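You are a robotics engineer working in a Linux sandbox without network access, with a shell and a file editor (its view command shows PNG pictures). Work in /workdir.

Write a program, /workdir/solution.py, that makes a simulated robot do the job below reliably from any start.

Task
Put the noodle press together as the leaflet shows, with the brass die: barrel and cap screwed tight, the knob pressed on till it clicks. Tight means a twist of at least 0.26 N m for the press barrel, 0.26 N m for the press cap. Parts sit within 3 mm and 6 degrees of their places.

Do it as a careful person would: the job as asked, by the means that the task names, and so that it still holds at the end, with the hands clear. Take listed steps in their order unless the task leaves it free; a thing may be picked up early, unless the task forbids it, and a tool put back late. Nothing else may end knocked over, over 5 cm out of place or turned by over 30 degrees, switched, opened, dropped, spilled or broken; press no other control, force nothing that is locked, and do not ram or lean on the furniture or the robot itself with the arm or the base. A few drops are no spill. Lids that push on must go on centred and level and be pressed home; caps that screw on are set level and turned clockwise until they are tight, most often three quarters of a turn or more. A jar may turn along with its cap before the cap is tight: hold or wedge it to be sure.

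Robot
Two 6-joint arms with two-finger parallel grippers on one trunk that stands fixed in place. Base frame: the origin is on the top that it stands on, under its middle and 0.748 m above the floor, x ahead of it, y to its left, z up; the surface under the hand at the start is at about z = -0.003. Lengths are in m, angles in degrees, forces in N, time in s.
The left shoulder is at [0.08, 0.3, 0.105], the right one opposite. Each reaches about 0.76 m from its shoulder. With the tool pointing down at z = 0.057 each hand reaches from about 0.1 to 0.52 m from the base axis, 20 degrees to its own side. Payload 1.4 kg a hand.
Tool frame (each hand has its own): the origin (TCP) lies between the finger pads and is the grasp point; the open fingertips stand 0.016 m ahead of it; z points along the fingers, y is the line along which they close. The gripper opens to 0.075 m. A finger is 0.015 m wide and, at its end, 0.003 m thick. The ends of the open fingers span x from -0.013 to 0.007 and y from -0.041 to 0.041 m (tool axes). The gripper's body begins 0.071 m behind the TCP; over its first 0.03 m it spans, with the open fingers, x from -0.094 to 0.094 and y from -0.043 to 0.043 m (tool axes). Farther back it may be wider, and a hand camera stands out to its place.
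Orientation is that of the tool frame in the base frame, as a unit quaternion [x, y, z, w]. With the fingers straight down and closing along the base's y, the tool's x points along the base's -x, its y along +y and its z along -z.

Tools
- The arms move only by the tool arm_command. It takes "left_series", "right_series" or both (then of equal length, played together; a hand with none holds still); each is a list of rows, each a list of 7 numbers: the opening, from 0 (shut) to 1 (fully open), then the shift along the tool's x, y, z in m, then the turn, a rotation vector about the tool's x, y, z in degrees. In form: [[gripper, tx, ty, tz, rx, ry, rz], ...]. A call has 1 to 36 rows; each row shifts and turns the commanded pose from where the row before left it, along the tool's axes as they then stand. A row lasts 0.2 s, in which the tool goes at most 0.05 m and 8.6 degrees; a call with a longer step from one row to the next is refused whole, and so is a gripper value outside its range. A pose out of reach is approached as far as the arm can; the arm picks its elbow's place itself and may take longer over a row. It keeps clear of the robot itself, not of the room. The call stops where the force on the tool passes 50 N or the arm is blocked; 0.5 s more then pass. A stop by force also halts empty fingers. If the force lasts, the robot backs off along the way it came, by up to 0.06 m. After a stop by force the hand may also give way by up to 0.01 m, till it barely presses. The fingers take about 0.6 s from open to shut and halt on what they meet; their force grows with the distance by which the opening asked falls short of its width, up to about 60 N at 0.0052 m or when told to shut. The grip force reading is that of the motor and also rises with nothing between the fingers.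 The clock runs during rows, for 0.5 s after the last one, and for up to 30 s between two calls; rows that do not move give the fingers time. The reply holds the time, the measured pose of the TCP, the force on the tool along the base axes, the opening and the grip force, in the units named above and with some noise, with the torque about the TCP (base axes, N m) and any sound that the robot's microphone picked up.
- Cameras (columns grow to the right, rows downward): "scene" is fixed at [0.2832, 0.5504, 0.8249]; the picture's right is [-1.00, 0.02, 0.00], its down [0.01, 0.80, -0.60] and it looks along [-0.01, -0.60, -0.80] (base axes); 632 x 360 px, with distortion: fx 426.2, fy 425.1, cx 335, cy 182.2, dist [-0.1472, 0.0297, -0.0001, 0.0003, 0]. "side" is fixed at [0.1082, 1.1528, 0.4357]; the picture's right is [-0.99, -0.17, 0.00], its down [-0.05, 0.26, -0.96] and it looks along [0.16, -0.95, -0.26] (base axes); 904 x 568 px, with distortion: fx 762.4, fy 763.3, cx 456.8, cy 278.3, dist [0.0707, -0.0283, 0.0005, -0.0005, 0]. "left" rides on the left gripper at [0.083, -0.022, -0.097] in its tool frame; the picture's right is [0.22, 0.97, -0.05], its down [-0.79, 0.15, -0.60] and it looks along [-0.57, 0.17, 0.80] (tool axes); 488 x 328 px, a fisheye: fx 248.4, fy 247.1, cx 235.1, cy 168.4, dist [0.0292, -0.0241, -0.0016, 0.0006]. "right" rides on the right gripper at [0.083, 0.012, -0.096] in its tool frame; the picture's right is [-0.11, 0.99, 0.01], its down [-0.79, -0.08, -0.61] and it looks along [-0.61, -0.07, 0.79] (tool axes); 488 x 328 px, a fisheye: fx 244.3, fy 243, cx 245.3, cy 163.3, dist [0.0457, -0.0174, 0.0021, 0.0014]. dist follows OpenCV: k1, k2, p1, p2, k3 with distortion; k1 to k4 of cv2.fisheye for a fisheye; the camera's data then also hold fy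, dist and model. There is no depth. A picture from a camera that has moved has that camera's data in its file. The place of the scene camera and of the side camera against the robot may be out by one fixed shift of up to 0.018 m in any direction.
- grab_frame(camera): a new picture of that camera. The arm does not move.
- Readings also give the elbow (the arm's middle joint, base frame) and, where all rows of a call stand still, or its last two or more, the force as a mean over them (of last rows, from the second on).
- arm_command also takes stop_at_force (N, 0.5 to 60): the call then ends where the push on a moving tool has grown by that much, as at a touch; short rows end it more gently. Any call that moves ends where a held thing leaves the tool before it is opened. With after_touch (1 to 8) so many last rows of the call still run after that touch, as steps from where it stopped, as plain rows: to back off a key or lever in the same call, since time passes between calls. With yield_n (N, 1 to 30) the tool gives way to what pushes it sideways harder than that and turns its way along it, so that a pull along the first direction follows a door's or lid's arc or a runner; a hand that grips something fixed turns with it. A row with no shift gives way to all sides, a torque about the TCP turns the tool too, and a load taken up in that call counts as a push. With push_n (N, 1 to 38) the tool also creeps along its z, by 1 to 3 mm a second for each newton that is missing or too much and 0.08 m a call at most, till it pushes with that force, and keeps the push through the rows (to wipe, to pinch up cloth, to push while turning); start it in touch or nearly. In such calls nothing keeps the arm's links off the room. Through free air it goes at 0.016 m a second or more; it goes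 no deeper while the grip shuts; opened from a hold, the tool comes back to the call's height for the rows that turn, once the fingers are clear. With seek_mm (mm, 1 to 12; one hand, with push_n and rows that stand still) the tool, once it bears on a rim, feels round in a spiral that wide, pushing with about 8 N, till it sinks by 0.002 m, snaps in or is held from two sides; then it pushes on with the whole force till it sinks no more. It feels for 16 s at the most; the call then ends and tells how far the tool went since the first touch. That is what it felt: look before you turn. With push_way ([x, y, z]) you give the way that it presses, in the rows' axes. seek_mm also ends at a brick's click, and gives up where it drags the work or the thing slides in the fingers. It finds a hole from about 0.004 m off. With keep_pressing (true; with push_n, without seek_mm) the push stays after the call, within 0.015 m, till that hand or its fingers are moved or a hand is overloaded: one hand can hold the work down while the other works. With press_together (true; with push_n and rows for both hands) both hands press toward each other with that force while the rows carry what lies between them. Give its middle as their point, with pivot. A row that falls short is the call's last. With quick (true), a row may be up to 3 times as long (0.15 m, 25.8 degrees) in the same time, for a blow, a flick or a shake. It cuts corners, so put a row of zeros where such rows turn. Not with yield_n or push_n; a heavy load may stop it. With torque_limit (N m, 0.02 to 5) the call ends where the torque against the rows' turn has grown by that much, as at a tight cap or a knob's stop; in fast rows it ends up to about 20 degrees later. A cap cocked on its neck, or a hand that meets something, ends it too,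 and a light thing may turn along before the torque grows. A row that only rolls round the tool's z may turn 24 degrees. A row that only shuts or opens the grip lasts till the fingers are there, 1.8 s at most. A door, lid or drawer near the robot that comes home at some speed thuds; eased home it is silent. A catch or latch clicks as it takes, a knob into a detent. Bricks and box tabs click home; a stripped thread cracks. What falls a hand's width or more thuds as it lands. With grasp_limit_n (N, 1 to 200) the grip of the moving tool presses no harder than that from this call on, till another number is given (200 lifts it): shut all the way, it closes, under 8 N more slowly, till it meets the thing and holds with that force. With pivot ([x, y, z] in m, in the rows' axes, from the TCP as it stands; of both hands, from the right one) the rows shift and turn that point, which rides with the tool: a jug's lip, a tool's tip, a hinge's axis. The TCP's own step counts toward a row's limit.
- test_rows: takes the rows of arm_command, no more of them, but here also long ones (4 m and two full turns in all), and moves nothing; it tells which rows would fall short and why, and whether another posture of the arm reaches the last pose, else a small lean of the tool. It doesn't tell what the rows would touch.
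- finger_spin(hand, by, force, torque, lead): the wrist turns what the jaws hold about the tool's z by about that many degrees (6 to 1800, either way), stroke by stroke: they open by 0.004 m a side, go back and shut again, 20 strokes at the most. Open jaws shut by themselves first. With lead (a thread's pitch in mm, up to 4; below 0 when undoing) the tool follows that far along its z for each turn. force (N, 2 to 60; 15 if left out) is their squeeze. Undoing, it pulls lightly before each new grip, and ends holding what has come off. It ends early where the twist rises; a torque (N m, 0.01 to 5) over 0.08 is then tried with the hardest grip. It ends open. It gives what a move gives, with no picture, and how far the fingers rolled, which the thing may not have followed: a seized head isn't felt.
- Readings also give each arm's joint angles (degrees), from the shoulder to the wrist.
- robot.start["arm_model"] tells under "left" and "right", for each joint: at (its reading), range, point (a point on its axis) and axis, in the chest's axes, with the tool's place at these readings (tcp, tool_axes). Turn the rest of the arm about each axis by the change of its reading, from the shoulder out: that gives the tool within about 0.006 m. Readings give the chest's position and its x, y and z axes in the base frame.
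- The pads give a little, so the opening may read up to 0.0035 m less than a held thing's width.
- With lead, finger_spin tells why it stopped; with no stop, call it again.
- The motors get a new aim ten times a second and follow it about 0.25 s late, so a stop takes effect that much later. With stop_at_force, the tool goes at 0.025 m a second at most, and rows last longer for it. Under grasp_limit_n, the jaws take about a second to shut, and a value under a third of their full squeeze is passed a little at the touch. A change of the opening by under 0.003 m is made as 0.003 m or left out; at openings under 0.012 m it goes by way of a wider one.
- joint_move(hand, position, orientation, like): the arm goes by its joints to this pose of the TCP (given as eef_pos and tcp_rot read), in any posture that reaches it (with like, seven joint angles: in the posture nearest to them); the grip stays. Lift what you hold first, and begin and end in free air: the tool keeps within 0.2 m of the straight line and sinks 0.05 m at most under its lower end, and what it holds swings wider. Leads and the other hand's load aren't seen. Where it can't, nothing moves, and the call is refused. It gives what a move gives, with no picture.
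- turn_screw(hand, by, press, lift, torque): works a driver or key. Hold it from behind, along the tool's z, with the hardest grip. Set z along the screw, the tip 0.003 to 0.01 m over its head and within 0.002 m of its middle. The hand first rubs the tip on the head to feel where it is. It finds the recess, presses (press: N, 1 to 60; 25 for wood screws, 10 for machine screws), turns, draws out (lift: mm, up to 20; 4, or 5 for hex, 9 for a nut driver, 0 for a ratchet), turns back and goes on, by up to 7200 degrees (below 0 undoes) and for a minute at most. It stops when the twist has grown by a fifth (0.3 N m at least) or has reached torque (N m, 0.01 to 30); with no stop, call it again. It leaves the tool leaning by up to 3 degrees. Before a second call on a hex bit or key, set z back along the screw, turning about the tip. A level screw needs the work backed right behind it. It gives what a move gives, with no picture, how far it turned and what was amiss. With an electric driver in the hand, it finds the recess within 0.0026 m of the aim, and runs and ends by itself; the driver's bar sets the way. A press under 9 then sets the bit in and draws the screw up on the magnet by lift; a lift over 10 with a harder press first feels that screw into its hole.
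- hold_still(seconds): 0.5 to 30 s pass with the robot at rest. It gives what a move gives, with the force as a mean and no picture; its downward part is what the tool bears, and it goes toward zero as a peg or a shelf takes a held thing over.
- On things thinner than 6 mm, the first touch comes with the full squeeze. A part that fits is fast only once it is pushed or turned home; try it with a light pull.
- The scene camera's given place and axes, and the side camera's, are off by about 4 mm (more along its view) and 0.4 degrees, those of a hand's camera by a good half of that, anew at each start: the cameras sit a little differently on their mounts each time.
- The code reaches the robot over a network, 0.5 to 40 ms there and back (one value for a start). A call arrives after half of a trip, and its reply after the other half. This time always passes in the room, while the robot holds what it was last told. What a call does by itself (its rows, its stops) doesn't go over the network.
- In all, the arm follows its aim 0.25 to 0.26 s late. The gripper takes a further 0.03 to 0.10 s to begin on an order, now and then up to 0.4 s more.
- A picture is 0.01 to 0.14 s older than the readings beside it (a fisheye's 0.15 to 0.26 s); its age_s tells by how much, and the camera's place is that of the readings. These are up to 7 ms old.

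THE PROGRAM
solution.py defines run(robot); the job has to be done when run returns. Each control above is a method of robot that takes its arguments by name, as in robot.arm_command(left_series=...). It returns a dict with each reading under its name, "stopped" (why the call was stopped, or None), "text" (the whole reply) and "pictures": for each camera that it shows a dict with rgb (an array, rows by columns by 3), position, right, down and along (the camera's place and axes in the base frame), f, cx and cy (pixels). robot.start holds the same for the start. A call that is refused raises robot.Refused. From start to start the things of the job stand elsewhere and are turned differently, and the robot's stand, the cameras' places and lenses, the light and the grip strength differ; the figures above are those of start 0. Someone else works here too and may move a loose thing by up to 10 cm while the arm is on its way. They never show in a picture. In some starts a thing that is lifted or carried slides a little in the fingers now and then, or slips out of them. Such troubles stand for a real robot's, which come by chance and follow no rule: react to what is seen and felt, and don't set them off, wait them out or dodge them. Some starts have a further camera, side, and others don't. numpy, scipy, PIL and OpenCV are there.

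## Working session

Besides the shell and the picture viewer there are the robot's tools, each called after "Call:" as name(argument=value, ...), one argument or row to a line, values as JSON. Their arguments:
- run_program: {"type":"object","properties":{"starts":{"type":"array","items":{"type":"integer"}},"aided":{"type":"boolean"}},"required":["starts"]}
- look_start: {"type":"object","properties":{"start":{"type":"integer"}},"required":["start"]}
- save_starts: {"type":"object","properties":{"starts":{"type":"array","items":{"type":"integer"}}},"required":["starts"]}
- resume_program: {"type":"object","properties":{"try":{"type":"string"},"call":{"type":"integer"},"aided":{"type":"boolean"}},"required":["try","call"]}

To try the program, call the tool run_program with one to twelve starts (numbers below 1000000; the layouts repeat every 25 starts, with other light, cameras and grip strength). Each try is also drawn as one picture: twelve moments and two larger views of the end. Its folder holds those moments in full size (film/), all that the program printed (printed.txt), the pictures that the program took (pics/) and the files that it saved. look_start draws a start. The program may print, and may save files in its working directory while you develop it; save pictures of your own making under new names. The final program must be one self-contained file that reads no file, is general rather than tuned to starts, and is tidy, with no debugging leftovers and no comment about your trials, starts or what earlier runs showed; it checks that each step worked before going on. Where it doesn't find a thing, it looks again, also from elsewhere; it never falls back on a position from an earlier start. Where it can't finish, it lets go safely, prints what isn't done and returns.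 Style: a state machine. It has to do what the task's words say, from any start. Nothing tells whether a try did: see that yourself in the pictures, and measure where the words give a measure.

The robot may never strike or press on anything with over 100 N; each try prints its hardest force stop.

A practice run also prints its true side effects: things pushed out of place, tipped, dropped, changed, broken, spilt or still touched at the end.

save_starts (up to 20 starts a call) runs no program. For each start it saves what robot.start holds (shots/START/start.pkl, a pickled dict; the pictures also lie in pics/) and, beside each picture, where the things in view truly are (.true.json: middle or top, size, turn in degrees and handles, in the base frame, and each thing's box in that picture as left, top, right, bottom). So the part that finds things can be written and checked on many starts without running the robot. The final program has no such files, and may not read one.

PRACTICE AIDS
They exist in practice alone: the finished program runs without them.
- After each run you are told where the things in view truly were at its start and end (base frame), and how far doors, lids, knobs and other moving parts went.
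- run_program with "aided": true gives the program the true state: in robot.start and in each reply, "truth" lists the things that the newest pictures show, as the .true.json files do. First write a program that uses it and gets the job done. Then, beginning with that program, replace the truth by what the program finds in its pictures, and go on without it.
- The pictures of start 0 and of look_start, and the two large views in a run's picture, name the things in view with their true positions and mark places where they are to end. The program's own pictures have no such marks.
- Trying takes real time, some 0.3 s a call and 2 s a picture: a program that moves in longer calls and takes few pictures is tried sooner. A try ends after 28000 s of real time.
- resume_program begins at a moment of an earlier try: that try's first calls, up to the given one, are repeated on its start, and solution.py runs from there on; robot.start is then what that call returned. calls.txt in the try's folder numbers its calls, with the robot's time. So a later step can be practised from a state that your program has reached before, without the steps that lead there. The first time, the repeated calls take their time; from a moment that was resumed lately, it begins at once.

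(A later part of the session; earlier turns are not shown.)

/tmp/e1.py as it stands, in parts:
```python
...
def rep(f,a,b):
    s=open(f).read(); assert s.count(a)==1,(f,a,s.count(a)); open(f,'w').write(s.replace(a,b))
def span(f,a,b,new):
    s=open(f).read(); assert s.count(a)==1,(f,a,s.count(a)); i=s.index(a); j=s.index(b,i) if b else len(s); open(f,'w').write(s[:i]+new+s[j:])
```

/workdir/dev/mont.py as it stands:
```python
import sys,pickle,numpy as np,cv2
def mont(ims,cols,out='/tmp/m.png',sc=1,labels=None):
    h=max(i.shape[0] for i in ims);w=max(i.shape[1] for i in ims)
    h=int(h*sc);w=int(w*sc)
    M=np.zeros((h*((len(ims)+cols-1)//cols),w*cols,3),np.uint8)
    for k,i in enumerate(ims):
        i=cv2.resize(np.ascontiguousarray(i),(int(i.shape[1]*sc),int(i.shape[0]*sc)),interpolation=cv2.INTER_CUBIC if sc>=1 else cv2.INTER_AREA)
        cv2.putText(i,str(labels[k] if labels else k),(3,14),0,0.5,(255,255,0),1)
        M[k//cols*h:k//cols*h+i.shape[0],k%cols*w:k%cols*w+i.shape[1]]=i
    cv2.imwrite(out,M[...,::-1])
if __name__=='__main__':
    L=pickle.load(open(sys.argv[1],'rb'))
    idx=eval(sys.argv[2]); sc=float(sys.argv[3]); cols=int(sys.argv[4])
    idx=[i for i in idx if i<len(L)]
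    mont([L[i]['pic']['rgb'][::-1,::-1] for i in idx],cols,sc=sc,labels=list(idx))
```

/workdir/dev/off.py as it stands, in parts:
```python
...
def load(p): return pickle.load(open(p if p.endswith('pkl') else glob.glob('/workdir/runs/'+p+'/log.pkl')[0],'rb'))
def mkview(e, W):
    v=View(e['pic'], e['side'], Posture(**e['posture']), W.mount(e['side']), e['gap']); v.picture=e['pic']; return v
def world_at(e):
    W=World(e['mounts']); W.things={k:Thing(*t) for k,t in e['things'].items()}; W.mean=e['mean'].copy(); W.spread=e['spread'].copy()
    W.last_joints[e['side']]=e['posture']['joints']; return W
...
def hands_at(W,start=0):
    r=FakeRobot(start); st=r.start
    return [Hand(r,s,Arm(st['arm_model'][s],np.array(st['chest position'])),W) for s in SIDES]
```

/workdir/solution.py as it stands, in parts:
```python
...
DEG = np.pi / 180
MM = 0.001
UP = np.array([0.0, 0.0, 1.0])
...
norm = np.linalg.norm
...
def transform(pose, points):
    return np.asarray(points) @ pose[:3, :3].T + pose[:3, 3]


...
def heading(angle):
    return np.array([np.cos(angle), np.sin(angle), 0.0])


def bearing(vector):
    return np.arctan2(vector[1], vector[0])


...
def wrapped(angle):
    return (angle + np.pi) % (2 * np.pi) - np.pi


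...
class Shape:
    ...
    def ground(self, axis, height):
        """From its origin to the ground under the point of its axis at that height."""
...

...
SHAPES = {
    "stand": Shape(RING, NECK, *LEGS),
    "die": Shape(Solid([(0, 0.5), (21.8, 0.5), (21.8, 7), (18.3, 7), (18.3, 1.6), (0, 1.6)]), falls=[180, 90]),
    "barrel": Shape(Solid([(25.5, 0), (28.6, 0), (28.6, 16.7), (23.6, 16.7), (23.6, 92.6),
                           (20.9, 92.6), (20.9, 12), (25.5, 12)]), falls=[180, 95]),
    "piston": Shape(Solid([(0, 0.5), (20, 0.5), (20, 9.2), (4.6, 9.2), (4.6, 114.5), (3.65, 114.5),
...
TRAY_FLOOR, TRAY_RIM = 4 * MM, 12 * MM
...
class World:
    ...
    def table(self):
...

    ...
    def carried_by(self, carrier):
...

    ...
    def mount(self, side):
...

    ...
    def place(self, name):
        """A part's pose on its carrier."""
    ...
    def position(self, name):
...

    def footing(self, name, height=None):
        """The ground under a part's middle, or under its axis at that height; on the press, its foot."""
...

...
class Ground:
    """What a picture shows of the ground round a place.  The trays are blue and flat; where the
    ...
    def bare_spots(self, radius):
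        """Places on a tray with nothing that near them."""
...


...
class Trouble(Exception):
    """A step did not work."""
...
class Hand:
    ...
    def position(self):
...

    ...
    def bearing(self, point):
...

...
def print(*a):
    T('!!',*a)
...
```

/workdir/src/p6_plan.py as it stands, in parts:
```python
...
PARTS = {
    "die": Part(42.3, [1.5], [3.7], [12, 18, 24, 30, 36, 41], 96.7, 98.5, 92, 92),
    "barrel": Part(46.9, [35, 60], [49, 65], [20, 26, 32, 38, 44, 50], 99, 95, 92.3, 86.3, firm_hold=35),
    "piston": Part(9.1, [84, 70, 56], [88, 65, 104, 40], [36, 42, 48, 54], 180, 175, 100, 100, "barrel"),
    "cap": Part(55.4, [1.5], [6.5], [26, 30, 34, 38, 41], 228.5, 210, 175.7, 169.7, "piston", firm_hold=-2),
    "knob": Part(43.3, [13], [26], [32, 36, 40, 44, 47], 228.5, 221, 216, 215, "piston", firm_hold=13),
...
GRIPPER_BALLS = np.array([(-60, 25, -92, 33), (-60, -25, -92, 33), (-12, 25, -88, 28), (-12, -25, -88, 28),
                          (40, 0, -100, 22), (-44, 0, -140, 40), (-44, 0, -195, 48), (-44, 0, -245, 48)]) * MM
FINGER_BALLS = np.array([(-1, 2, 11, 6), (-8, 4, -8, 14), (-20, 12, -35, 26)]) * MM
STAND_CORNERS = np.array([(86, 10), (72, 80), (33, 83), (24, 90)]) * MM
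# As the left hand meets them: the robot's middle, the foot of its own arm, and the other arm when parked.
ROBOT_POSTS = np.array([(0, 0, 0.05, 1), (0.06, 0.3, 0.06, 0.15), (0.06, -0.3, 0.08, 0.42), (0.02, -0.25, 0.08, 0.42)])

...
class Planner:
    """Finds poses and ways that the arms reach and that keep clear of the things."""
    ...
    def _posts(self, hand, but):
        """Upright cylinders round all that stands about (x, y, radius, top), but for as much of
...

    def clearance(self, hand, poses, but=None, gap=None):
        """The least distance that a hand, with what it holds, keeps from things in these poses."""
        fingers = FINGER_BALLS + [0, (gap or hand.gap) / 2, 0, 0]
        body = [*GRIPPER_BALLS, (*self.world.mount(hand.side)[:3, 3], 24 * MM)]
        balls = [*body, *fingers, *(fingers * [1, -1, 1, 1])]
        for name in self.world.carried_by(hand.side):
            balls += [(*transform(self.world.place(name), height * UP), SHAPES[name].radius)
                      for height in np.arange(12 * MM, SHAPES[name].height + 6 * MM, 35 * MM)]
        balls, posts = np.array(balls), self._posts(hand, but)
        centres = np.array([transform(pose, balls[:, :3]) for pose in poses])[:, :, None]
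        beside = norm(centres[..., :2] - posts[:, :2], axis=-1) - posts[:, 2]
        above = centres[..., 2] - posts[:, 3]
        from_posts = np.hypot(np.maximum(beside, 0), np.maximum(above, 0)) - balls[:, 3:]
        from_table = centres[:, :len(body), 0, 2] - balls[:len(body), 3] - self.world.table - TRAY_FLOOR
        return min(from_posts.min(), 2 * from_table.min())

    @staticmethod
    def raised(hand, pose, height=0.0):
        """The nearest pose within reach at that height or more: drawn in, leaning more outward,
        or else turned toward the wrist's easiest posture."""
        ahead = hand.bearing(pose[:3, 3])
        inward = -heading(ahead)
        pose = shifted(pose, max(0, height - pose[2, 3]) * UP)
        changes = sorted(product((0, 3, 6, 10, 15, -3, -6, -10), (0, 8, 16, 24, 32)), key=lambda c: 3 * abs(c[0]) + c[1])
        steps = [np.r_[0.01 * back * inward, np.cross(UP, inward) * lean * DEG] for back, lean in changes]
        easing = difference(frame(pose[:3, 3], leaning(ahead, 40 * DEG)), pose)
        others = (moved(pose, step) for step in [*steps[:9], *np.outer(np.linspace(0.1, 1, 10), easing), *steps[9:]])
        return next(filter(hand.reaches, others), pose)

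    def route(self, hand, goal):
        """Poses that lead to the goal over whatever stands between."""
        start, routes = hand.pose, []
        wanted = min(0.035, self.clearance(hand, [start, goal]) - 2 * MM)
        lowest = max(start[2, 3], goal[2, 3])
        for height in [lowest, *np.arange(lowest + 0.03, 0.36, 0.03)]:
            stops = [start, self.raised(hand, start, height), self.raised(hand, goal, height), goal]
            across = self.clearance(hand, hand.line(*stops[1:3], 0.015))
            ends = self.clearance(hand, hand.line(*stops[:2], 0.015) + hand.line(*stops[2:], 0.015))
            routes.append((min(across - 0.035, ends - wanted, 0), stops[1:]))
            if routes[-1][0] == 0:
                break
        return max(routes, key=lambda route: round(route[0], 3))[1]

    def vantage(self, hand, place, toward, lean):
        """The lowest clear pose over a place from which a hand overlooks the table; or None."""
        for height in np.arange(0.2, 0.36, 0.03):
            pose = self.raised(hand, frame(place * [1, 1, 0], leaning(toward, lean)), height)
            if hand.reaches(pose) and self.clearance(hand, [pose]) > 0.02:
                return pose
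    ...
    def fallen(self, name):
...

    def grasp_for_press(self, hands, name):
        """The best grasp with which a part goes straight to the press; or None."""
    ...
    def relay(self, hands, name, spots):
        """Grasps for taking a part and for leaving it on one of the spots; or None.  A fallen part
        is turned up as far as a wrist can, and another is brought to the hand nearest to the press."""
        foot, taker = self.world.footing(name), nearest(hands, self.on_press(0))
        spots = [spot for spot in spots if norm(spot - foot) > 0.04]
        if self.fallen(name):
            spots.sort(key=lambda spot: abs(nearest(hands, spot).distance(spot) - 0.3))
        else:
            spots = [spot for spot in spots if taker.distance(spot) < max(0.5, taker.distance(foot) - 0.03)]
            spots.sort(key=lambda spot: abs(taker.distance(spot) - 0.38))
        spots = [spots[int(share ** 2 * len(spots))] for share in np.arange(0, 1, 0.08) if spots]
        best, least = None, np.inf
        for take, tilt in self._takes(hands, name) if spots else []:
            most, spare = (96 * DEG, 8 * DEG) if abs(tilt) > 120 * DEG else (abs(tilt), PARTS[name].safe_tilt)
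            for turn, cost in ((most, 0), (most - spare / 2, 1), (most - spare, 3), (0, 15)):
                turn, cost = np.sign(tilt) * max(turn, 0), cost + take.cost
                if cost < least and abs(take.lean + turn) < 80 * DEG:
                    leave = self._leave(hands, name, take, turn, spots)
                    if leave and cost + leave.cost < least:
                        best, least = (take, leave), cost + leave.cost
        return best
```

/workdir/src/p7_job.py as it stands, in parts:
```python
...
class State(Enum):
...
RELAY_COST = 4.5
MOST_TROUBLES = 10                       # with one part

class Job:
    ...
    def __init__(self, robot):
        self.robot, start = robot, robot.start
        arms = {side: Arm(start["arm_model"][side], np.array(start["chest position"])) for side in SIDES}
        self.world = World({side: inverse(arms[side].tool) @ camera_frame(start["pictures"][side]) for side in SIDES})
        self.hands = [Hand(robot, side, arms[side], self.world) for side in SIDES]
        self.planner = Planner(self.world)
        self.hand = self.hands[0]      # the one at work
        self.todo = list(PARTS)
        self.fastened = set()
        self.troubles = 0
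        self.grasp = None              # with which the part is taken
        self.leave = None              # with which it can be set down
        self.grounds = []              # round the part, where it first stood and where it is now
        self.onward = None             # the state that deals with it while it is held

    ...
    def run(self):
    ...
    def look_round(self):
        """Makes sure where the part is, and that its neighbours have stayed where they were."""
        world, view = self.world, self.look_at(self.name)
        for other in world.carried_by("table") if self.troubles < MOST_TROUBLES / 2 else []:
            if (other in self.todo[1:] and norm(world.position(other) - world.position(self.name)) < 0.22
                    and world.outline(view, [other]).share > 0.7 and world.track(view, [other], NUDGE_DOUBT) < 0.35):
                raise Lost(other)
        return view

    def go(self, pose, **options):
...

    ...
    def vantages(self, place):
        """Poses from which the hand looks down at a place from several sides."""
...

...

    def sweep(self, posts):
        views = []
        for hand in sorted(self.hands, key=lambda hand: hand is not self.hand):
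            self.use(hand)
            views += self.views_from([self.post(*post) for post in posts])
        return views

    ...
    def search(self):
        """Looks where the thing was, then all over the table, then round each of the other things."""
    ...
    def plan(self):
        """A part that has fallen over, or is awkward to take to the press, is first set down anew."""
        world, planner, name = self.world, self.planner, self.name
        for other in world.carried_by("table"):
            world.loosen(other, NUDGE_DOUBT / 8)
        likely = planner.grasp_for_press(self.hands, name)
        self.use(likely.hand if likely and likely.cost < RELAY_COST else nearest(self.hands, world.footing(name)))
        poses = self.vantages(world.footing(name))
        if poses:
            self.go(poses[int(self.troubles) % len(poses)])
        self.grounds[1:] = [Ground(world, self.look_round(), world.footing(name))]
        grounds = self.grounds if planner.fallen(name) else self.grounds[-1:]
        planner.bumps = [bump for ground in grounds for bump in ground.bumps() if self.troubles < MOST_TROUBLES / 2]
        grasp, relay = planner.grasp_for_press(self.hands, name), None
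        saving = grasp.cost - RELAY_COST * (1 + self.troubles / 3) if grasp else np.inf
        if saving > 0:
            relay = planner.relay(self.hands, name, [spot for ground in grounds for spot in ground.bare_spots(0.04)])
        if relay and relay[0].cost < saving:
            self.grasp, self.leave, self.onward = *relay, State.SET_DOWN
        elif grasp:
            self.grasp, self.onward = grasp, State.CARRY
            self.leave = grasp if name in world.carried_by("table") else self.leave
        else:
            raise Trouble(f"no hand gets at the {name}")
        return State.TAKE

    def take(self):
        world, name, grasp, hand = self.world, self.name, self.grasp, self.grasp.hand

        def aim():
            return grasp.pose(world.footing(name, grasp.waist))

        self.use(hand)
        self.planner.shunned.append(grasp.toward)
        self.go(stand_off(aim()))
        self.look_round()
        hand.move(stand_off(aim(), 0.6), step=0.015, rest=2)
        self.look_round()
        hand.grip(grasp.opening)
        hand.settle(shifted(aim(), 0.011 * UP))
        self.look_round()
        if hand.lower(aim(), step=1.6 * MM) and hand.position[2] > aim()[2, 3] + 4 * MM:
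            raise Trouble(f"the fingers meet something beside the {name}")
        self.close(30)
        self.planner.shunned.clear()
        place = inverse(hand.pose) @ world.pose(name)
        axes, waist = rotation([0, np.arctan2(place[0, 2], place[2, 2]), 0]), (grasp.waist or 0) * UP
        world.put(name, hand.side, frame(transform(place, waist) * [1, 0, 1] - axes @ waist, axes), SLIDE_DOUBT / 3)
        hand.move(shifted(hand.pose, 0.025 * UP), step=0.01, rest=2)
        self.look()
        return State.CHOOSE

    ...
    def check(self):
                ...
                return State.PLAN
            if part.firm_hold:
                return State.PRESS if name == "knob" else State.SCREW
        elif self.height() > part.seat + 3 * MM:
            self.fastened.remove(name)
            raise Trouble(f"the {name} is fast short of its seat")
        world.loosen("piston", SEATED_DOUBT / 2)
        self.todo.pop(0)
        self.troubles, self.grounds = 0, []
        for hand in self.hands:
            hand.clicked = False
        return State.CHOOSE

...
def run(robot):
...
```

```bash
cd /workdir && cat dev/off.py dev/ed.py /tmp/e1.py | head -80; cat dev/trace.py | head -120; cat dev/t23.py
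```

```text
"""offline harness: execs the src parts"""
import glob, pickle, time, sys
exec(compile(''.join(open(f).read() for f in sorted(glob.glob('/workdir/src/p*.py'))), 'src', 'exec'))
from mont import mont
np.set_printoptions(suppress=True, precision=2, linewidth=170)
def load(p): return pickle.load(open(p if p.endswith('pkl') else glob.glob('/workdir/runs/'+p+'/log.pkl')[0],'rb'))
def mkview(e, W):
    v=View(e['pic'], e['side'], Posture(**e['posture']), W.mount(e['side']), e['gap']); v.picture=e['pic']; return v
def world_at(e):
    W=World(e['mounts']); W.things={k:Thing(*t) for k,t in e['things'].items()}; W.mean=e['mean'].copy(); W.spread=e['spread'].copy()
    W.last_joints[e['side']]=e['posture']['joints']; return W
def draw(W, v, names=None, sc=2, crop=False, flip=True, pad=25):
    im=cv2.resize(np.asarray(v.picture['rgb'],np.uint8),None,fx=sc,fy=sc,interpolation=cv2.INTER_CUBIC)
    allp=[]
    for n in (names if names is not None else list(W.things)):
        if n!='fingers' and (n not in W.things or W.things[n].carrier not in('table','stand',v.side)): continue
        o=W.outline(v,[n]); allp.append(o.pixels)
        for p,ou in zip(o.pixels,o.outer):
            cv2.circle(im,tuple(((p+.5)*sc*16-8).round().astype(int).tolist()),12,(0,255,0) if ou else (255,0,255),-1,cv2.LINE_AA,4)
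    if crop and allp and len(np.vstack(allp)):
        P=np.vstack(allp); a=np.maximum(0,(P.min(0)-pad)*sc).astype(int); b=((P.max(0)+pad)*sc).astype(int); im=im[a[1]:b[1],a[0]:b[0]]
    return im[::-1,::-1] if flip else im
TN={'stand':'press stand','die':'brass die','barrel':'press barrel','piston':'press piston','cap':'press cap','knob':'wooden knob','star':'star die'}
def truths(L):
    T={}
    for e in L:
        for t in e['truth'] or []:
            for k,n in TN.items():
                if t['name']==n: T[k]=t
    return T
def foot(t): return np.r_[t['centre'][:2],t['foot_top_z'][0]]
class FakeRobot:
    def __init__(s,start=0): s.start=pickle.load(open(f'/workdir/shots/{start%25}/start.pkl','rb'))
def hands_at(W,start=0):
    r=FakeRobot(start); st=r.start
    return [Hand(r,s,Arm(st['arm_model'][s],np.array(st['chest position'])),W) for s in SIDES]
def sub(f,a,b):
    f='/workdir/'+(f if '/' in f else 'src/'+f); s=open(f).read(); assert s.count(a)==1,(f,a,s.count(a)); open(f,'w').write(s.replace(a,b))
def between(f,a,b,new):
    f='/workdir/'+(f if '/' in f else 'src/'+f); s=open(f).read(); assert s.count(a)==1,(f,a,s.count(a)); i=s.index(a); j=s.index(b,i+1) if b else len(s); open(f,'w').write(s[:i]+new+s[j:])
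import sys; sys.path.insert(0,'/workdir/dev')
from ed import *
import os; os.chdir('/workdir/src')
def rep(f,a,b):
    s=open(f).read(); assert s.count(a)==1,(f,a,s.count(a)); open(f,'w').write(s.replace(a,b))
def span(f,a,b,new):
    s=open(f).read(); assert s.count(a)==1,(f,a,s.count(a)); i=s.index(a); j=s.index(b,i) if b else len(s); open(f,'w').write(s[:i]+new+s[j:])
TN={'stand':'press stand','die':'brass die','barrel':'press barrel','piston':'press piston','cap':'press cap','knob':'wooden knob','star':'star die'}
OUT=open('trace.txt','w')
_print=print
def T(*a): _print(*a,file=OUT); OUT.flush()
def print(*a):
    T('!!',*a)
    if not str(a[0]).startswith('check'): _print(*a)
K6=np.array([1e3,1e3,1e3,57.3,57.3,57.3])
JOB=[None]
def tr(n):
    t=[t for t in (JOB[0].robot.truth or []) if t['name']==TN[n]]
    return (t[0]['centre'][:2],t[0]['foot_top_z'],t[0]['yaw'],t[0]['tilt']) if t else None
def _wrap_state(k):
    f=getattr(Job,k)
    def g(s):
        g=s.grasp
        if k!='choose': T('==',k.upper(),s.todo[:1],s.hand.side,'call',s.robot.n,'t',getattr(s.robot,'t',0),'%s hold %.0f swing %.0f lean %.0f cost %.1f r %.2f'%(g.hand.side,g.hold*1e3,wrapped(g.toward-g.hand.bearing(s.world.position(s.name)))/DEG,g.lean/DEG,g.cost,g.hand.distance(s.world.position(s.name))) if k=='take' else '')
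        if k=='set_down': _print('set down',s.name); T('   leave',s.leave.foot,'swing %.0f lean %.0f cost %.1f'%(wrapped(s.leave.toward-s.hand.bearing(s.leave.foot))/DEG,s.leave.lean/DEG,s.leave.cost))
        n=s.todo[:1]
        r=f(s)
        if k=='check': T('   check',n[0],(s.world.value(n[0])*K6).round(1),tr(n[0]),tr('stand'))
        return r
    setattr(Job,k,g)
SNAP={}
for _s in State:
    if hasattr(Job,_s.name.lower()): _wrap_state(_s.name.lower())
_tf=World.try_fit; FITS=[]
def _tf2(s,v,n):
    f=_tf(s,v,n); FITS.append(f); del FITS[:-4]; return f
World.try_fit=_tf2
_track=World.track
def _track2(s,v,names,*a,**k):
    FITS.clear(); b=s.pose(names[0],v.posture); r=_track(s,v,names,*a,**k); d=difference(s.pose(names[0],v.posture),b)*K6
    T(f'   pic{len(LOG)-1}',names[0],' '.join(f'{f.quality:.2f}/{f.share:.1f}/{f.merit:.0f}' for f in FITS),d.round(1),'at',(s.pose(names[0],v.posture)[:3,3]*1e3).round(1),tr(names[0]),'' if r>=.5 else 'FAILED')
    LOG[-1]['after']=s.mean.copy(); LOG[-1]['things_after']={k:(t.carrier,t.place) for k,t in s.things.items()}
    return r
World.track=_track2
def rel():
    s=JOB[0]
    if not s.todo or s.name not in s.world.things or 'stand' not in s.world.things: return None
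    p=s.world.pose(s.name,s.hand.posture); return np.r_[(p[:3,3]-s.world.position('stand'))/s.world.size*1e3,p[:2,2]/DEG].round(1)
_rd=Hand._read
def _rd2(self,r):
    _rd(self,r); self.robot.t=r.get('time_s')
    if getattr(self,'tracing',None) and (self.tracing!='load' or self.load.any()): T('        .',rel(),self.force,self.moment,'lag %.1f'%((self.pose[2,3]-self.goal[2,3])*1e3))
    if r.get('stopped'): T('   STOP',r['stopped'],'at',self.position)
    if r.get('heard'): T('   HEARD',r['heard'],self.force)
Hand._read=_rd2
_lower=Hand.lower
def _lower2(s,pose,*a,**k):
    s.tracing=bool(s.world.carried_by(s.side))
    try: r=_lower(s,pose,*a,**k)
    finally: s.tracing=False
    T('   lower',r,rel(),'miss',(difference(pose,s.pose)*K6).round(1),s.force); return r
Hand.lower=_lower2
_cu=Hand.catch_up
def _cu2(s):
    m=difference(s.goal,s.pose); T('   gomiss %.1f %.1f'%(norm(m[:3])*1e3,norm(m[3:])/DEG)); _cu(s)
Hand.catch_up=_cu2
_se=Hand.settle
def _se2(s,*a):
    t=s.trim.copy(); _se(s,*a); T('   settle',((s.trim-t)*K6).round(1),(s.trim*K6).round(1))
Hand.settle=_se2
_grip=Hand.grip
def _grip2(s,o,*a,**k):
    _grip(s,o,*a,**k)
    if o==0: T('   gap %.1f'%(s.gap*1e3),'size %.3f'%s.world.size)
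Hand.grip=_grip2
_tw=Job.twist; TW=[]
def _tw2(s,a):
    t=_tw(s,a); TW.append((t,s.hand.force[2])); return t
Job.twist=_tw2
_st=Job.stroke
def _st2(s,*a,**k):
    TW.clear(); r=_st(s,*a,**k); T('   stroke h %.1f'%(s.height()*1e3),tr(s.name),' '.join('%.0f'%(t[0]*100) for t in TW),'| F',' '.join('%.0f'%t[1] for t in TW)); return r
Job.stroke=_st2
_pr=Job.press
def _pr2(s):
    s.hand.tracing='load'
    try: return _pr(s)
    finally: s.hand.tracing=False
Job.press=_pr2
_find=find
def find(world,views,name,*a,**k):
    r=_find(world,views,name,*a,**k); T('   find',name,r,len(views),'last pic',len(LOG)-1,((world.footing(name)*1e3).round(1),round(tilt_of(world.pose(name))/DEG)) if r else '',([(t['centre'],t['tilt']) for e in LOG[-len(views):] for t in e['truth'] or [] if t['name']==TN[name]] or [None])[-1]); return r
def run(robot):
    j=JOB[0]=Job(Spy(robot))
    try: j.run()
    finally: dump(); import resource; T('maxrss',resource.getrusage(0).ru_maxrss//1024)
"""kinematic dry run of righting"""
from off import *
import off
from multiprocessing import Pool
cv2.setNumThreads(1)
def case(k):
    rng=np.random.default_rng(k); run=sorted(glob.glob('/workdir/runs/026_*'))[k%10]
    name=list(PARTS)[(k//10)%5]; tr=open(run+'/trace.txt').read()
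    import re
    m=re.search(r"== PLAN \['%s'\].*?pic(\d+)"%name,tr,re.S)
    if not m: return None
    L=load(run+'/log.pkl'); e=L[int(m[1])]; W=world_at(e); v=mkview(e,W)
    J=Job(FakeRobot()); J.robot.Refused=KeyError; J.world=J.planner.world=W
    for h in J.hands: h.world=W
    J.todo=list(PARTS)[list(PARTS).index(name):]; P=J.planner; sh=SHAPES[name]
    g=Ground(W,v,W.position(name)); home=W.position(name)
    def drop(c,tilt,yaw):
        R=rotation(UP*yaw)@rotation([0,tilt,0]); W.put(name,'table',frame(np.r_[c[:2],TRAY_FLOOR]-W.size*sh.ground(R[:,2],sh.height/2),R),np.zeros(6))
    while True:
        c=home+rng.normal(0,.06,3)+[.03,0,0]
        if all(norm((c-W.position(o))[:2])>SHAPES[o].radius+sh.height/2+sh.radius for o in W.carried_by('table') if o!=name): break
    tilt=rng.choice(sh.falls); drop(c,tilt,rng.uniform(0,7))
    st=dict(clear=1,low=1,skip=0,jump=0)
    def drive(h,path,load=None,rest=1):
        for j,want in zip(path,st['poses']):
            if len(path)>4: st['skip']=max(st['skip'],1e3*norm(W.tool(h.side,h.arm.posture(j,h.way))[:3,3]-want[:3,3]))
            st['jump']=max(st['jump'],np.abs(j-h.aim).max()/DEG); h.aim=j; h.posture=h.arm.posture(j,h.way)
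            c=P.clearance(h,[h.pose],but=name)
            if c<st['clear']: st['clear']=c; st['where']='%s%.0f'%('h' if W.carried_by(h.side) else 'e',h.position[2]*1e3)
            if W.carried_by(h.side) and len(path)>4:
                q=W.pose(name,h.posture); st['low']=min(st['low'],q[2,3]+W.size*sh.ground(q[:3,2],0)[2]-W.table-TRAY_FLOOR)
    jf=Hand.joints_for
    def fol(h,poses,**k):
        st['poses']=poses; return FOL(h,poses,**k)
    def grip(h,o,f=0): h.opening=o; h.gap=o or J.part.width*W.size
    Hand._drive=drive; Hand.grip=grip; Hand.follow=fol
    Hand.lower=lambda h,p,*a,**k: h.move(shifted(p,.01*UP*bool(W.carried_by(h.side))),step=.1)
    Job.look=Job.look_round=lambda s:None; off.Ground=lambda *a:g
    def forget(n):
        q=W.pose(name,J.hand.posture); t=tilt_of(q); st['rel']=t/DEG
        drop(transform(q,UP*sh.height/2),0 if t<30*DEG else min(sh.falls,key=lambda f:abs(f-t)),bearing(q[:3,2])+rng.normal(0,.1))
    J.forget=forget
    h=J.hand=nearest(J.hands,c); out='%2d %s r=%.2f t=%.0f sw=%.0f: '%(k,name,h.distance(c),tilt/DEG,wrapped(bearing(W.pose(name)[:3,2])-h.bearing(c))/DEG)
    for h in J.hands: h.aim=h.joints_for(frame(h.arm.foot+[.2,0,.22],leaning(0,.4))); h.posture=h.arm.posture(h.aim,h.way)
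    for it in range(4):
        t0=time.time(); st.update(clear=1,low=1,skip=0,jump=0,rel=0)
        try:
            J.plan(); dt=time.time()-t0; a,b=J.grasp,J.leave
            out+='[%s %.0f/%.0f>%.0f/%.0f %.0fs'%(a.hand.side[0],wrapped(a.toward-a.hand.bearing(a.foot))/DEG,a.lean/DEG,wrapped(b.toward-a.hand.bearing(b.foot))/DEG,b.lean/DEG,dt)
            J.take(); J.set_down()
            out+=' c%.0f%s l%.0f s%d j%.0f rel%.0f] '%(st['clear']*1e3,st['where'],st['low']*1e3,st['skip'],st['jump'],st['rel'])
        except Trouble as t:
            out+=' !!%s %.0fs'%(t,time.time()-t0); break
        if not P.fallen(name): out+='OK'; break
    off.Ground=G0
    return out
FOL=Hand.follow; G0=Ground
if __name__=='__main__':
    with Pool(2) as p:
        for r in p.imap(case,eval(sys.argv[1])):
            if r: print(r,flush=True)
```

View /tmp/m.png

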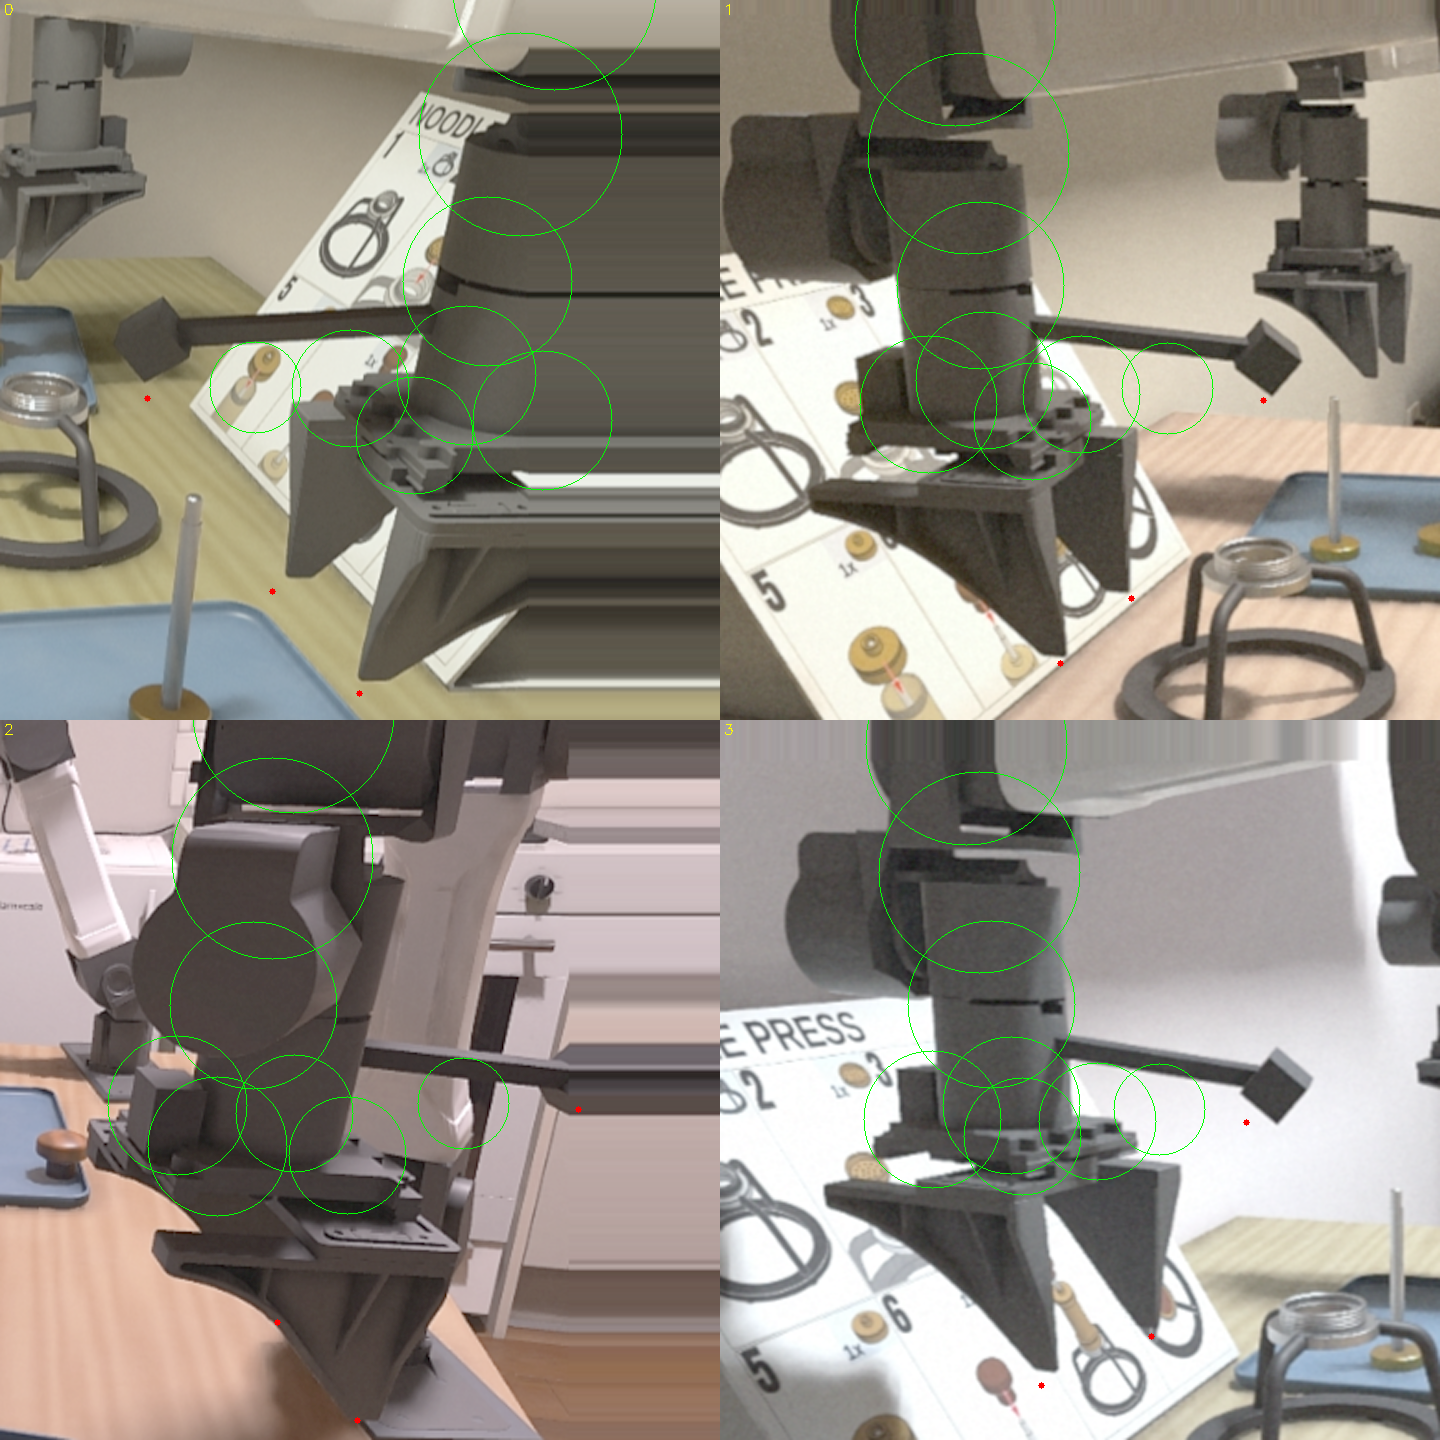

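```bash
cd /workdir && grep -l "robot's body" runs/030_*/trace.txt; grep -B14 -A6 "robot's body" runs/030_*/trace.txt | grep -v "   \. " | cut -c1-230 | head -70; grep -h "robot's body\|meet the" runs/0[12]*/printed.txt | sort | uniq -c
```

```text
runs/030_start6/trace.txt
runs/030_start6/trace.txt-   lower True [-133.3 -319.8   10.7    3.8   11.2] miss [-1.9 -3.2 -9.9 -1.1  0.8 -0.2] [-1.  -1.   3.8]
runs/030_start6/trace.txt:!! SET_DOWN: right hand out of reach, approached as far as the arm can: row 6 (row 6: the arm would meet the robot's body; short by 0.012 m and 0.0 degrees)
runs/030_start6/trace.txt:!! CHOOSE: right hand out of reach, approached as far as the arm can: row 5 (row 5: the arm would meet the robot's body; short by 0.013 m and 0.0 degrees)
runs/030_start6/trace.txt-== SEARCH ['cap'] right call 1010 t 1560.0 
runs/030_start6/trace.txt-   gomiss 3.4 0.8
runs/030_start6/trace.txt-   gomiss 1.9 0.8
runs/030_start6/trace.txt-   find cap True 2 last pic 182 (array([177.5, -14.8,   4.8]), 0) ([0.18, -0.012, 0.011], 0)
runs/030_start6/trace.txt-== PLAN ['cap'] right call 1014 t 1565.7 
runs/030_start6/trace.txt-   gomiss 11.5 1.2
      1 ['time_s: 590.2', 'left_eef_pos: [0.135, -0.1846, 0.0755]', 'left_tcp_rot: [0.131, 0.959, -0.057, 0.246]', 'left_joint angles: [85.5, 42.4, 0.0, 58.1, 66.1, 116.2, 66.9]', 'left hand out of reach, approached as far as the arm can: row 1 (row 1: the arm would meet the other arm; short by 0.01 m and 0.0 degrees)', "left joints allow a turn about the tool's z of: [0.0, -50.0]"] None ['stopped', 'text', 'time_s', 'left hand out of reach, approached as far as the arm can', "left joints allow a turn about the tool's z of", 'pictures']
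      1 ['time_s: 592.8', 'left_eef_pos: [0.1361, -0.1856, 0.0759]', 'left_tcp_rot: [0.131, 0.959, -0.057, 0.246]', 'left_joint angles: [85.4, 42.7, 0.0, 57.6, 66.3, 116.2, 66.8]', 'left hand out of reach, approached as far as the arm can: row 4 (row 4: the arm would meet the other arm; short by 0.019 m and 0.0 degrees)', "left joints allow a turn about the tool's z of: [0.0, -50.0]"] None ['stopped', 'text', 'time_s', 'left hand out of reach, approached as far as the arm can', "left joints allow a turn about the tool's z of", 'pictures']
      1 ['time_s: 593.5', 'left_eef_pos: [0.1361, -0.1846, 0.0757]', 'left_tcp_rot: [0.131, 0.959, -0.054, 0.245]', 'left_joint angles: [85.4, 42.7, 0.0, 57.6, 66.5, 116.2, 66.8]', 'left hand out of reach, approached as far as the arm can: row 1 (row 1: the arm would meet the other arm; short by 0.021 m and 0.0 degrees)', "left joints allow a turn about the tool's z of: [0.0, -50.0]"] None ['stopped', 'text', 'time_s', 'left hand out of reach, approached as far as the arm can', "left joints allow a turn about the tool's z of", 'pictures']
      1 ['time_s: 597.0', 'left_eef_pos: [0.1361, -0.1849, 0.0758]', 'left_tcp_rot: [0.131, 0.959, -0.054, 0.245]', 'left_joint angles: [85.4, 42.8, 0.0, 57.3, 66.6, 116.2, 66.8]', 'left hand out of reach, approached as far as the arm can: row 1 (row 1: the arm would meet the other arm; short by 0.003 m and 0.0 degrees)', "left joints allow a turn about the tool's z of: [0.0, -50.0]"] None ['stopped', 'text', 'time_s', 'left hand out of reach, approached as far as the arm can', "left joints allow a turn about the tool's z of", 'pictures']
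      1 ['time_s: 597.7', 'left_eef_pos: [0.1361, -0.1849, 0.0758]', 'left_tcp_rot: [0.131, 0.959, -0.054, 0.245]', 'left_joint angles: [85.4, 42.8, 0.0, 57.3, 66.6, 116.2, 66.8]', 'left hand out of reach, approached as far as the arm can: row 1 (row 1: the arm would meet the other arm; short by 0.003 m and 0.0 degrees)', "left joints allow a turn about the tool's z of: [0.0, -50.0]"] None ['stopped', 'text', 'time_s', 'left hand out of reach, approached as far as the arm can', "left joints allow a turn about the tool's z of", 'pictures']
      1 ['time_s: 598.4', 'left_eef_pos: [0.1361, -0.1849, 0.0758]', 'left_tcp_rot: [0.131, 0.959, -0.054, 0.245]', 'left_joint angles: [85.4, 42.8, 0.0, 57.3, 66.6, 116.2, 66.8]', 'left hand out of reach, approached as far as the arm can: row 1 (row 1: the arm would meet the other arm; short by 0.003 m and 0.0 degrees)', "left joints allow a turn about the tool's z of: [0.0, -50.0]"] None ['stopped', 'text', 'time_s', 'left hand out of reach, approached as far as the arm can', "left joints allow a turn about the tool's z of", 'pictures']
      1 ['time_s: 600.0', 'left_eef_pos: [0.1361, -0.1849, 0.0758]', 'left_tcp_rot: [0.131, 0.959, -0.054, 0.245]', 'left_joint angles: [85.4, 42.8, 0.0, 57.3, 66.6, 116.2, 66.8]', 'left hand out of reach, approached as far as the arm can: row 1 (row 1: the arm would meet the other arm; short by 0.003 m and 0.0 degrees)', "left joints allow a turn about the tool's z of: [0.0, -50.0]"] None ['stopped', 'text', 'time_s', 'left hand out of reach, approached as far as the arm can', "left joints allow a turn about the tool's z of", 'pictures']
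      1 left hand would fall short: row 3, 4 (row 3: the arm would meet the other arm; short by 0.021 m and 0.0 degrees; no clear posture reaches the last pose from here; it does with the tool turned by [-13.0, 3.0, -7.0] degrees about the base axes)
```

```bash
cd /workdir && rm -rf src_030 && cp -r src src_030 && cat > /tmp/e2.py <<'EOF'
exec(open('/tmp/e1.py').read())
f='p6_plan.py'
rep(f,"(40, 0, -100, 22),","(40, 0, -108, 22),")
rep(f,"FINGER_BALLS = np.array([(-1, 2, 11, 6), (-8, 4, -8, 14), (-20, 12, -35, 26)]) * MM",
"""FINGER_BALLS = np.array([(-1, 2, 11, 6), (-8, 4, -8, 14), (-20, 12, -35, 26), (-54, 12, -55, 18), (-84, 8, -63, 11)]) * MM
WRIST = np.array([-44, 0, -180]) * MM""")
rep(f,"[(0, 0, 0.05, 1),","[(0, 0, 0.07, 1),")
span(f,"    def clearance(","    @staticmethod\n    def raised",'''    @staticmethod
    def _wrist_motor(hand, pose):
        """A ball round the motor that stands out from the wrist, however the tool is rolled."""
        wrist = transform(pose, WRIST)
        outward = np.cross(pose[:3, 2], heading(hand.bearing(wrist) + 90 * DEG))
        return np.r_[wrist + 60 * MM * outward / norm(outward), 35 * MM]

    def clearance(self, hand, poses, but=None, gap=None):
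        """The least distance that a hand, with what it holds, keeps from things in these poses.
        Only the ends of the fingers, and what they hold, may come near the table."""
        fingers = FINGER_BALLS + [0, (gap or hand.gap) / 2, 0, 0]
        balls = [*GRIPPER_BALLS, (*self.world.mount(hand.side)[:3, 3], 24 * MM), *fingers, *(fingers * [1, -1, 1, 1])]
        aloft = [i for i, ball in enumerate(balls) if ball[2] < -60 * MM]
        for name in self.world.carried_by(hand.side):
            balls += [(*transform(self.world.place(name), height * UP), SHAPES[name].radius)
                      for height in np.arange(12 * MM, SHAPES[name].height + 6 * MM, 35 * MM)]
        balls, posts = np.array(balls), self._posts(hand, but)
        balls = np.array([[*np.c_[transform(pose, balls[:, :3]), balls[:, 3]], self._wrist_motor(hand, pose)]
                          for pose in poses])[:, :, None]
        beside = norm(balls[..., :2] - posts[:, :2], axis=-1) - posts[:, 2]
        from_posts = np.hypot(np.maximum(beside, 0), np.maximum(balls[..., 2] - posts[:, 3], 0)) - balls[..., 3]
        from_table = (balls[..., 2] - balls[..., 3])[:, aloft] - self.world.table - TRAY_FLOOR
        return min(from_posts.min(), 2 * from_table.min())

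''')
rep(f,"(96 * DEG, 8 * DEG) if abs(tilt) > 120 * DEG else (abs(tilt), PARTS[name].safe_tilt)","(abs(tilt), PARTS[name].safe_tilt) if abs(tilt) < 120 * DEG else (abs(tilt) - 90 * DEG, 3 * DEG)")
f='p7_job.py'
rep(f,"MOST_TROUBLES = 10                       # with one part","FEW_TROUBLES, MOST_TROUBLES = 5, 16      # with one part")
rep(f,"        self.grounds = []              # round the part, where it first stood and where it is now\n","        self.homes = {}                # where each part stood when its turn came\n")
rep(f,'if self.troubles < MOST_TROUBLES / 2 else []:','if self.troubles < FEW_TROUBLES else []:')
rep(f,"        self.troubles, self.grounds = 0, []\n","        self.troubles = 0\n")
rep(f,"    def sweep(self, posts):",'''    def ground_at(self, place):
        """After each trouble it is looked at from another side."""
        poses = self.vantages(place)
        if poses:
            self.go(poses[int(self.troubles) % len(poses)])
        return Ground(self.world, self.look_round(), place)

    def sweep(self, posts):''')
span(f,"        poses = self.vantages(world.footing(name))\n","    def take(self):",'''        home = self.homes.setdefault(name, world.footing(name))
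        away = planner.fallen(name) and norm(home - world.footing(name)) > 0.03
        grounds = [self.ground_at(place) for place in [home] * int(away) + [world.footing(name)]]
        bumps = [bump for ground in grounds for bump in ground.bumps()]
        spots = [spot for ground in grounds for spot in ground.bare_spots(0.04)]
        for planner.bumps in [bumps] if self.troubles < FEW_TROUBLES else [bumps, []]:
            grasp = planner.grasp_for_press(self.hands, name)
            saving = grasp.cost - RELAY_COST * (1 + self.troubles / 3) if grasp else np.inf
            relay = saving > 0 and planner.relay(self.hands, name, spots)
            if relay and relay[0].cost < saving:
                self.grasp, self.leave, self.onward = *relay, State.SET_DOWN
                return State.TAKE
            if grasp:
                self.grasp, self.onward = grasp, State.CARRY
                self.leave = grasp if name in world.carried_by("table") else self.leave
                return State.TAKE
        raise Trouble(f"no hand gets at the {name}")

''')
EOF
python3 /tmp/e2.py && ./build.sh && cp solution.py /tmp/clean_new.py && cat > dev/t25.py <<'EOF'
"""ordinary grasps, old vs new model"""
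import sys,glob,re,pickle
from multiprocessing import Pool
def mod(d):
    import types; m=types.ModuleType('m'+d); sys.modules[m.__name__]=m
    exec(compile(open('/workdir/dev/off.py').read().replace('/workdir/src/','/workdir/'+d+'/'),d,'exec'),m.__dict__); return m
MS=[mod(d) for d in ('src_030','src')]
def case(run):
    tr=open(run+'/trace.txt').read(); L=MS[0].load(run+'/log.pkl'); out=run.split('/')[-1]+' '
    for name in MS[0].PARTS:
        m=re.search(r"== PLAN \['%s'\].*?pic(\d+)"%name,tr,re.S)
        if not m: continue
        res=[]
        for M in MS:
            e=L[int(m[1])]; W=M.world_at(e); v=M.mkview(e,W)
            if 'stand' not in W.things or name not in W.things: continue
            H=M.hands_at(W); P=M.Planner(W); P.bumps=M.Ground(W,v,W.position(name)).bumps()
            g=P.grasp_for_press(H,name)
            res.append('%s%.0f/%.0f/%.1f'%(g.hand.side[0],M.wrapped(g.toward-g.hand.bearing(g.foot))/M.DEG,g.lean/M.DEG,g.cost) if g else 'none')
        if len(set(res))>1: out+=' %s %s'%(name,'>'.join(res))
    return out
if __name__=='__main__':
    MS[0].cv2.setNumThreads(1)
    with Pool(2) as p:
        for r in p.imap(case,[r for pat in sys.argv[1:] for r in sorted(glob.glob('/workdir/runs/'+pat)) if glob.glob(r+'/log.pkl')]): print(r,flush=True)
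EOF
cd dev; ls ../runs/*/log.pkl | wc -l; ls ../runs/*/log.pkl | cut -d/ -f3 | tr '\n' ' '; timeout 560 python3 t25.py '026_*' '025_*' '024_*'
```

```text
85
005_start0 006_start14 006_start16 006_start3 006_start36 007_start0 009_start101 009_start102 009_start108 009_start114 009_start117 009_start119 010_start0 010_start7 013_start0 013_start6 014_start0 014_start10 014_start6 015_start0 015_start13 015_start6 015_start7 016_start14 016_start15 016_start16 016_start5 016_start8 016_start9 017_start15 017_start16 017_start5 017_start8 020_start16 020_start17 020_start18 020_start19 020_start20 020_start21 020_start22 020_start23 020_start5 020_start8 023_start1 023_start11 023_start12 023_start2 023_start24 023_start3 023_start4 023_start41 023_start44 023_start48 026_start205 026_start206 026_start207 026_start209 026_start210 026_start213 026_start215 026_start218 026_start220 026_start24 027_start0 027_start10 027_start13 027_start15 027_start18 027_start2 027_start20 027_start3 027_start6 027_start9 028_start0 028_start10 028_start13 028_start18 028_start2 028_start3 028_start6 028_start9 030_start0 030_start3 030_start6 030_start9 026_start205 
026_start206 
026_start207  die l30/12/1.0>l-60/12/2.0
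026_start209 
026_start210 
026_start213 
026_start215 
026_start218  die l30/12/1.1>l45/12/1.9
026_start220  knob l0/32/0.3>l-45/32/5.0
026_start24  die l30/12/1.0>l-60/12/2.0
```

```bash
cd /workdir/dev; timeout 250 python3 t25.py '023_*' '020_*' 2>&1 | tail -22; sed -i 's/Job.look=Job.look_round=lambda s:None/Job.look=Job.look_round=lambda s:None; J.homes[name]=home/' t23.py; timeout 320 python3 t23.py "range(50)" 2>&1 | cut -c1-220
```

```text
023_start1 
023_start11 
023_start12 
023_start2 
023_start24  die l30/12/1.0>l-60/12/2.0
023_start3  cap l15/34/2.8>l0/34/2.9
023_start4 
023_start41 
023_start44  knob l-15/36/1.5>l-30/36/2.0
023_start48 
020_start16 
020_start17  die l15/18/1.5>l15/24/3.2
020_start18 
020_start19 
020_start20  knob l0/32/0.4>l-45/32/5.1
020_start21 
020_start22  die l15/12/0.5>l-30/12/1.0
020_start23 
020_start5 
020_start8  die l-15/12/0.5>l-15/18/1.5 cap l-15/30/3.2>l-75/30/3.5
 0 die r=0.23 t=180 sw=-35: [l -30/43>-105/-47 4s c-1e69 l44 s0 j11 rel90] [l -104/-8>-90/-8 1s c0e84 l39 s0 j7 rel90] [l 97/-38>75/38 7s c7h18 l34 s0 j12 rel8] OK
 1 die r=0.29 t=90 sw=66: [l 96/-38>0/38 3s c4h20 l45 s0 j9 rel8] OK
 2 die r=0.25 t=180 sw=-127: [l -30/43>105/-47 4s c3h35 l44 s9 j10 rel90] [l 113/-30>-90/-30 2s c15h37 l45 s4 j6 rel90] [l 88/-20>30/42 6s c9e60 l37 s0 j8 rel28] OK
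 3 die r=0.47 t=90 sw=34: [l 34/8>-90/8 1s c8e88 l45 s0 j7 rel90] [l -91/-38>-45/38 7s c8h19 l45 s0 j9 rel8] OK
 4 die r=0.33 t=90 sw=-147: [l 33/43>30/-19 5s c0h43 l35 s0 j7 rel28] OK
 5 die r=0.15 t=90 sw=44: [l 44/-20>-30/42 1s c21h28 l33 s0 j7 rel28] OK
 6 die r=0.44 t=90 sw=-36: [l 114/-20>90/-20 1s c8e33 l39 s2 j7 rel90] [l -91/-38>0/38 6s c9e32 l43 s0 j7 rel8] OK
 7 die r=0.23 t=90 sw=87: [l 102/-30>-45/46 3s c11h17 l43 s0 j7 rel14] OK
 8 die r=0.38 t=90 sw=-21: [l -21/20>-90/20 2s c4h47 l37 s0 j8 rel90] [l -106/-38>-45/38 10s c10h19 l45 s15 j9 rel8] OK
 9 die r=0.21 t=90 sw=-88: [l -88/-20>-30/42 4s c19h22 l43 s6 j6 rel28] OK
10 barrel r=0.27 t=95 sw=-157: [l -127/-30>-15/58 24s c2h55 l42 s8 j7 rel0] OK
12 barrel r=0.38 t=180 sw=113: [l 0/43>90/-44 9s c10h36 l43 s0 j9 rel93] [l -97/-38>0/57 22s c7e36 l45 s0 j7 rel0] OK
13 barrel r=0.56 t=95 sw=29: [l 28/32>90/32 3s c-4e65 l43 s4 j8 rel95] [l 92/-30>0/58 24s c20h73 l43 s0 j10 rel0] OK
14 barrel r=0.53 t=180 sw=-116: [l 0/43>105/-47 8s c-18h58 l43 s19 j11 rel90] [l -98/-30>-30/58 17s c4h57 l44 s23 j7 rel0] OK
15 barrel r=0.26 t=95 sw=-67: [l -66/20>90/20 5s c0h45 l45 s0 j9 rel95] [l 95/-38>0/57 24s c8h56 l45 s3 j8 rel0] OK
16 barrel r=0.44 t=95 sw=-177: [l 3/43>-90/-39 25s c6h51 l43 s0 j10 rel0] OK
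17 barrel r=0.40 t=95 sw=63: [l 91/-30>-60/65 13s c0h37 l43 s2 j7 rel0] OK
18 barrel r=0.55 t=180 sw=28: [l 0/43>105/-46 10s c9h37 l43 s30 j12 rel92] [l -100/-20>0/62 9s c12h61 l44 s30 j12 rel14] OK
19 barrel r=0.36 t=95 sw=101: [l 100/-38>0/57 30s c10h50 l43 s5 j7 rel0] OK
20 piston r=0.36 t=98 sw=178: [l -110/-20>0/78 75s c0h87 l44 s10 j9 rel0] OK
22 piston r=0.29 t=98 sw=-106: [r -101/-30>15/68 22s c30h33 l44 s3 j7 rel0] OK
23 piston r=0.45 t=98 sw=-71: [r -122/-30>15/68 40s c11h71 l42 s19 j10 rel0] OK
24 piston r=0.49 t=98 sw=170: [l -113/-30>0/68 41s c-5h32 l44 s5 j8 rel0] OK
25 piston r=0.39 t=98 sw=131: [r 128/-20>0/71 24s c-13h33 l44 s0 j8 rel0] OK
26 piston r=0.41 t=98 sw=-96: [l -93/-20>-15/71 27s c-1h27 l44 s0 j9 rel0] OK
27 piston r=0.55 t=98 sw=100: [r 118/-30>30/55 11s c-9h31 l42 s26 j12 rel13] OK
28 piston r=0.36 t=98 sw=-75: [r -70/-20>30/78 6s c-10h32 l34 s0 j7 rel0] OK
29 piston r=0.39 t=98 sw=136: [r 118/-20>-15/71 20s c-5h26 l44 s1 j9 rel0] OK
30 cap r=0.32 t=90 sw=-81: [r -82/-30>15/46 6s c8h23 l35 s0 j6 rel14] OK
32 cap r=0.40 t=180 sw=-116: [r -15/43>-105/-47 6s c-8h37 l43 s1 j8 rel90] [r 64/-20>-45/42 4s c8e64 l39 s0 j6 rel28] OK
33 cap r=0.38 t=180 sw=-78: [l 15/43>-105/-47 7s c12e57 l43 s12 j8 rel90] [l -99/-8>-90/-8 3s c16e93 l33 s0 j9 rel90] [l 89/-30>15/46 9s c10h25 l44 s19 j8 rel14] OK
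34 cap r=0.26 t=180 sw=150: [r 30/43>-105/-46 6s c20h41 l43 s3 j9 rel92] [r 74/-20>0/42 10s c22e66 l44 s0 j6 rel28] OK
```

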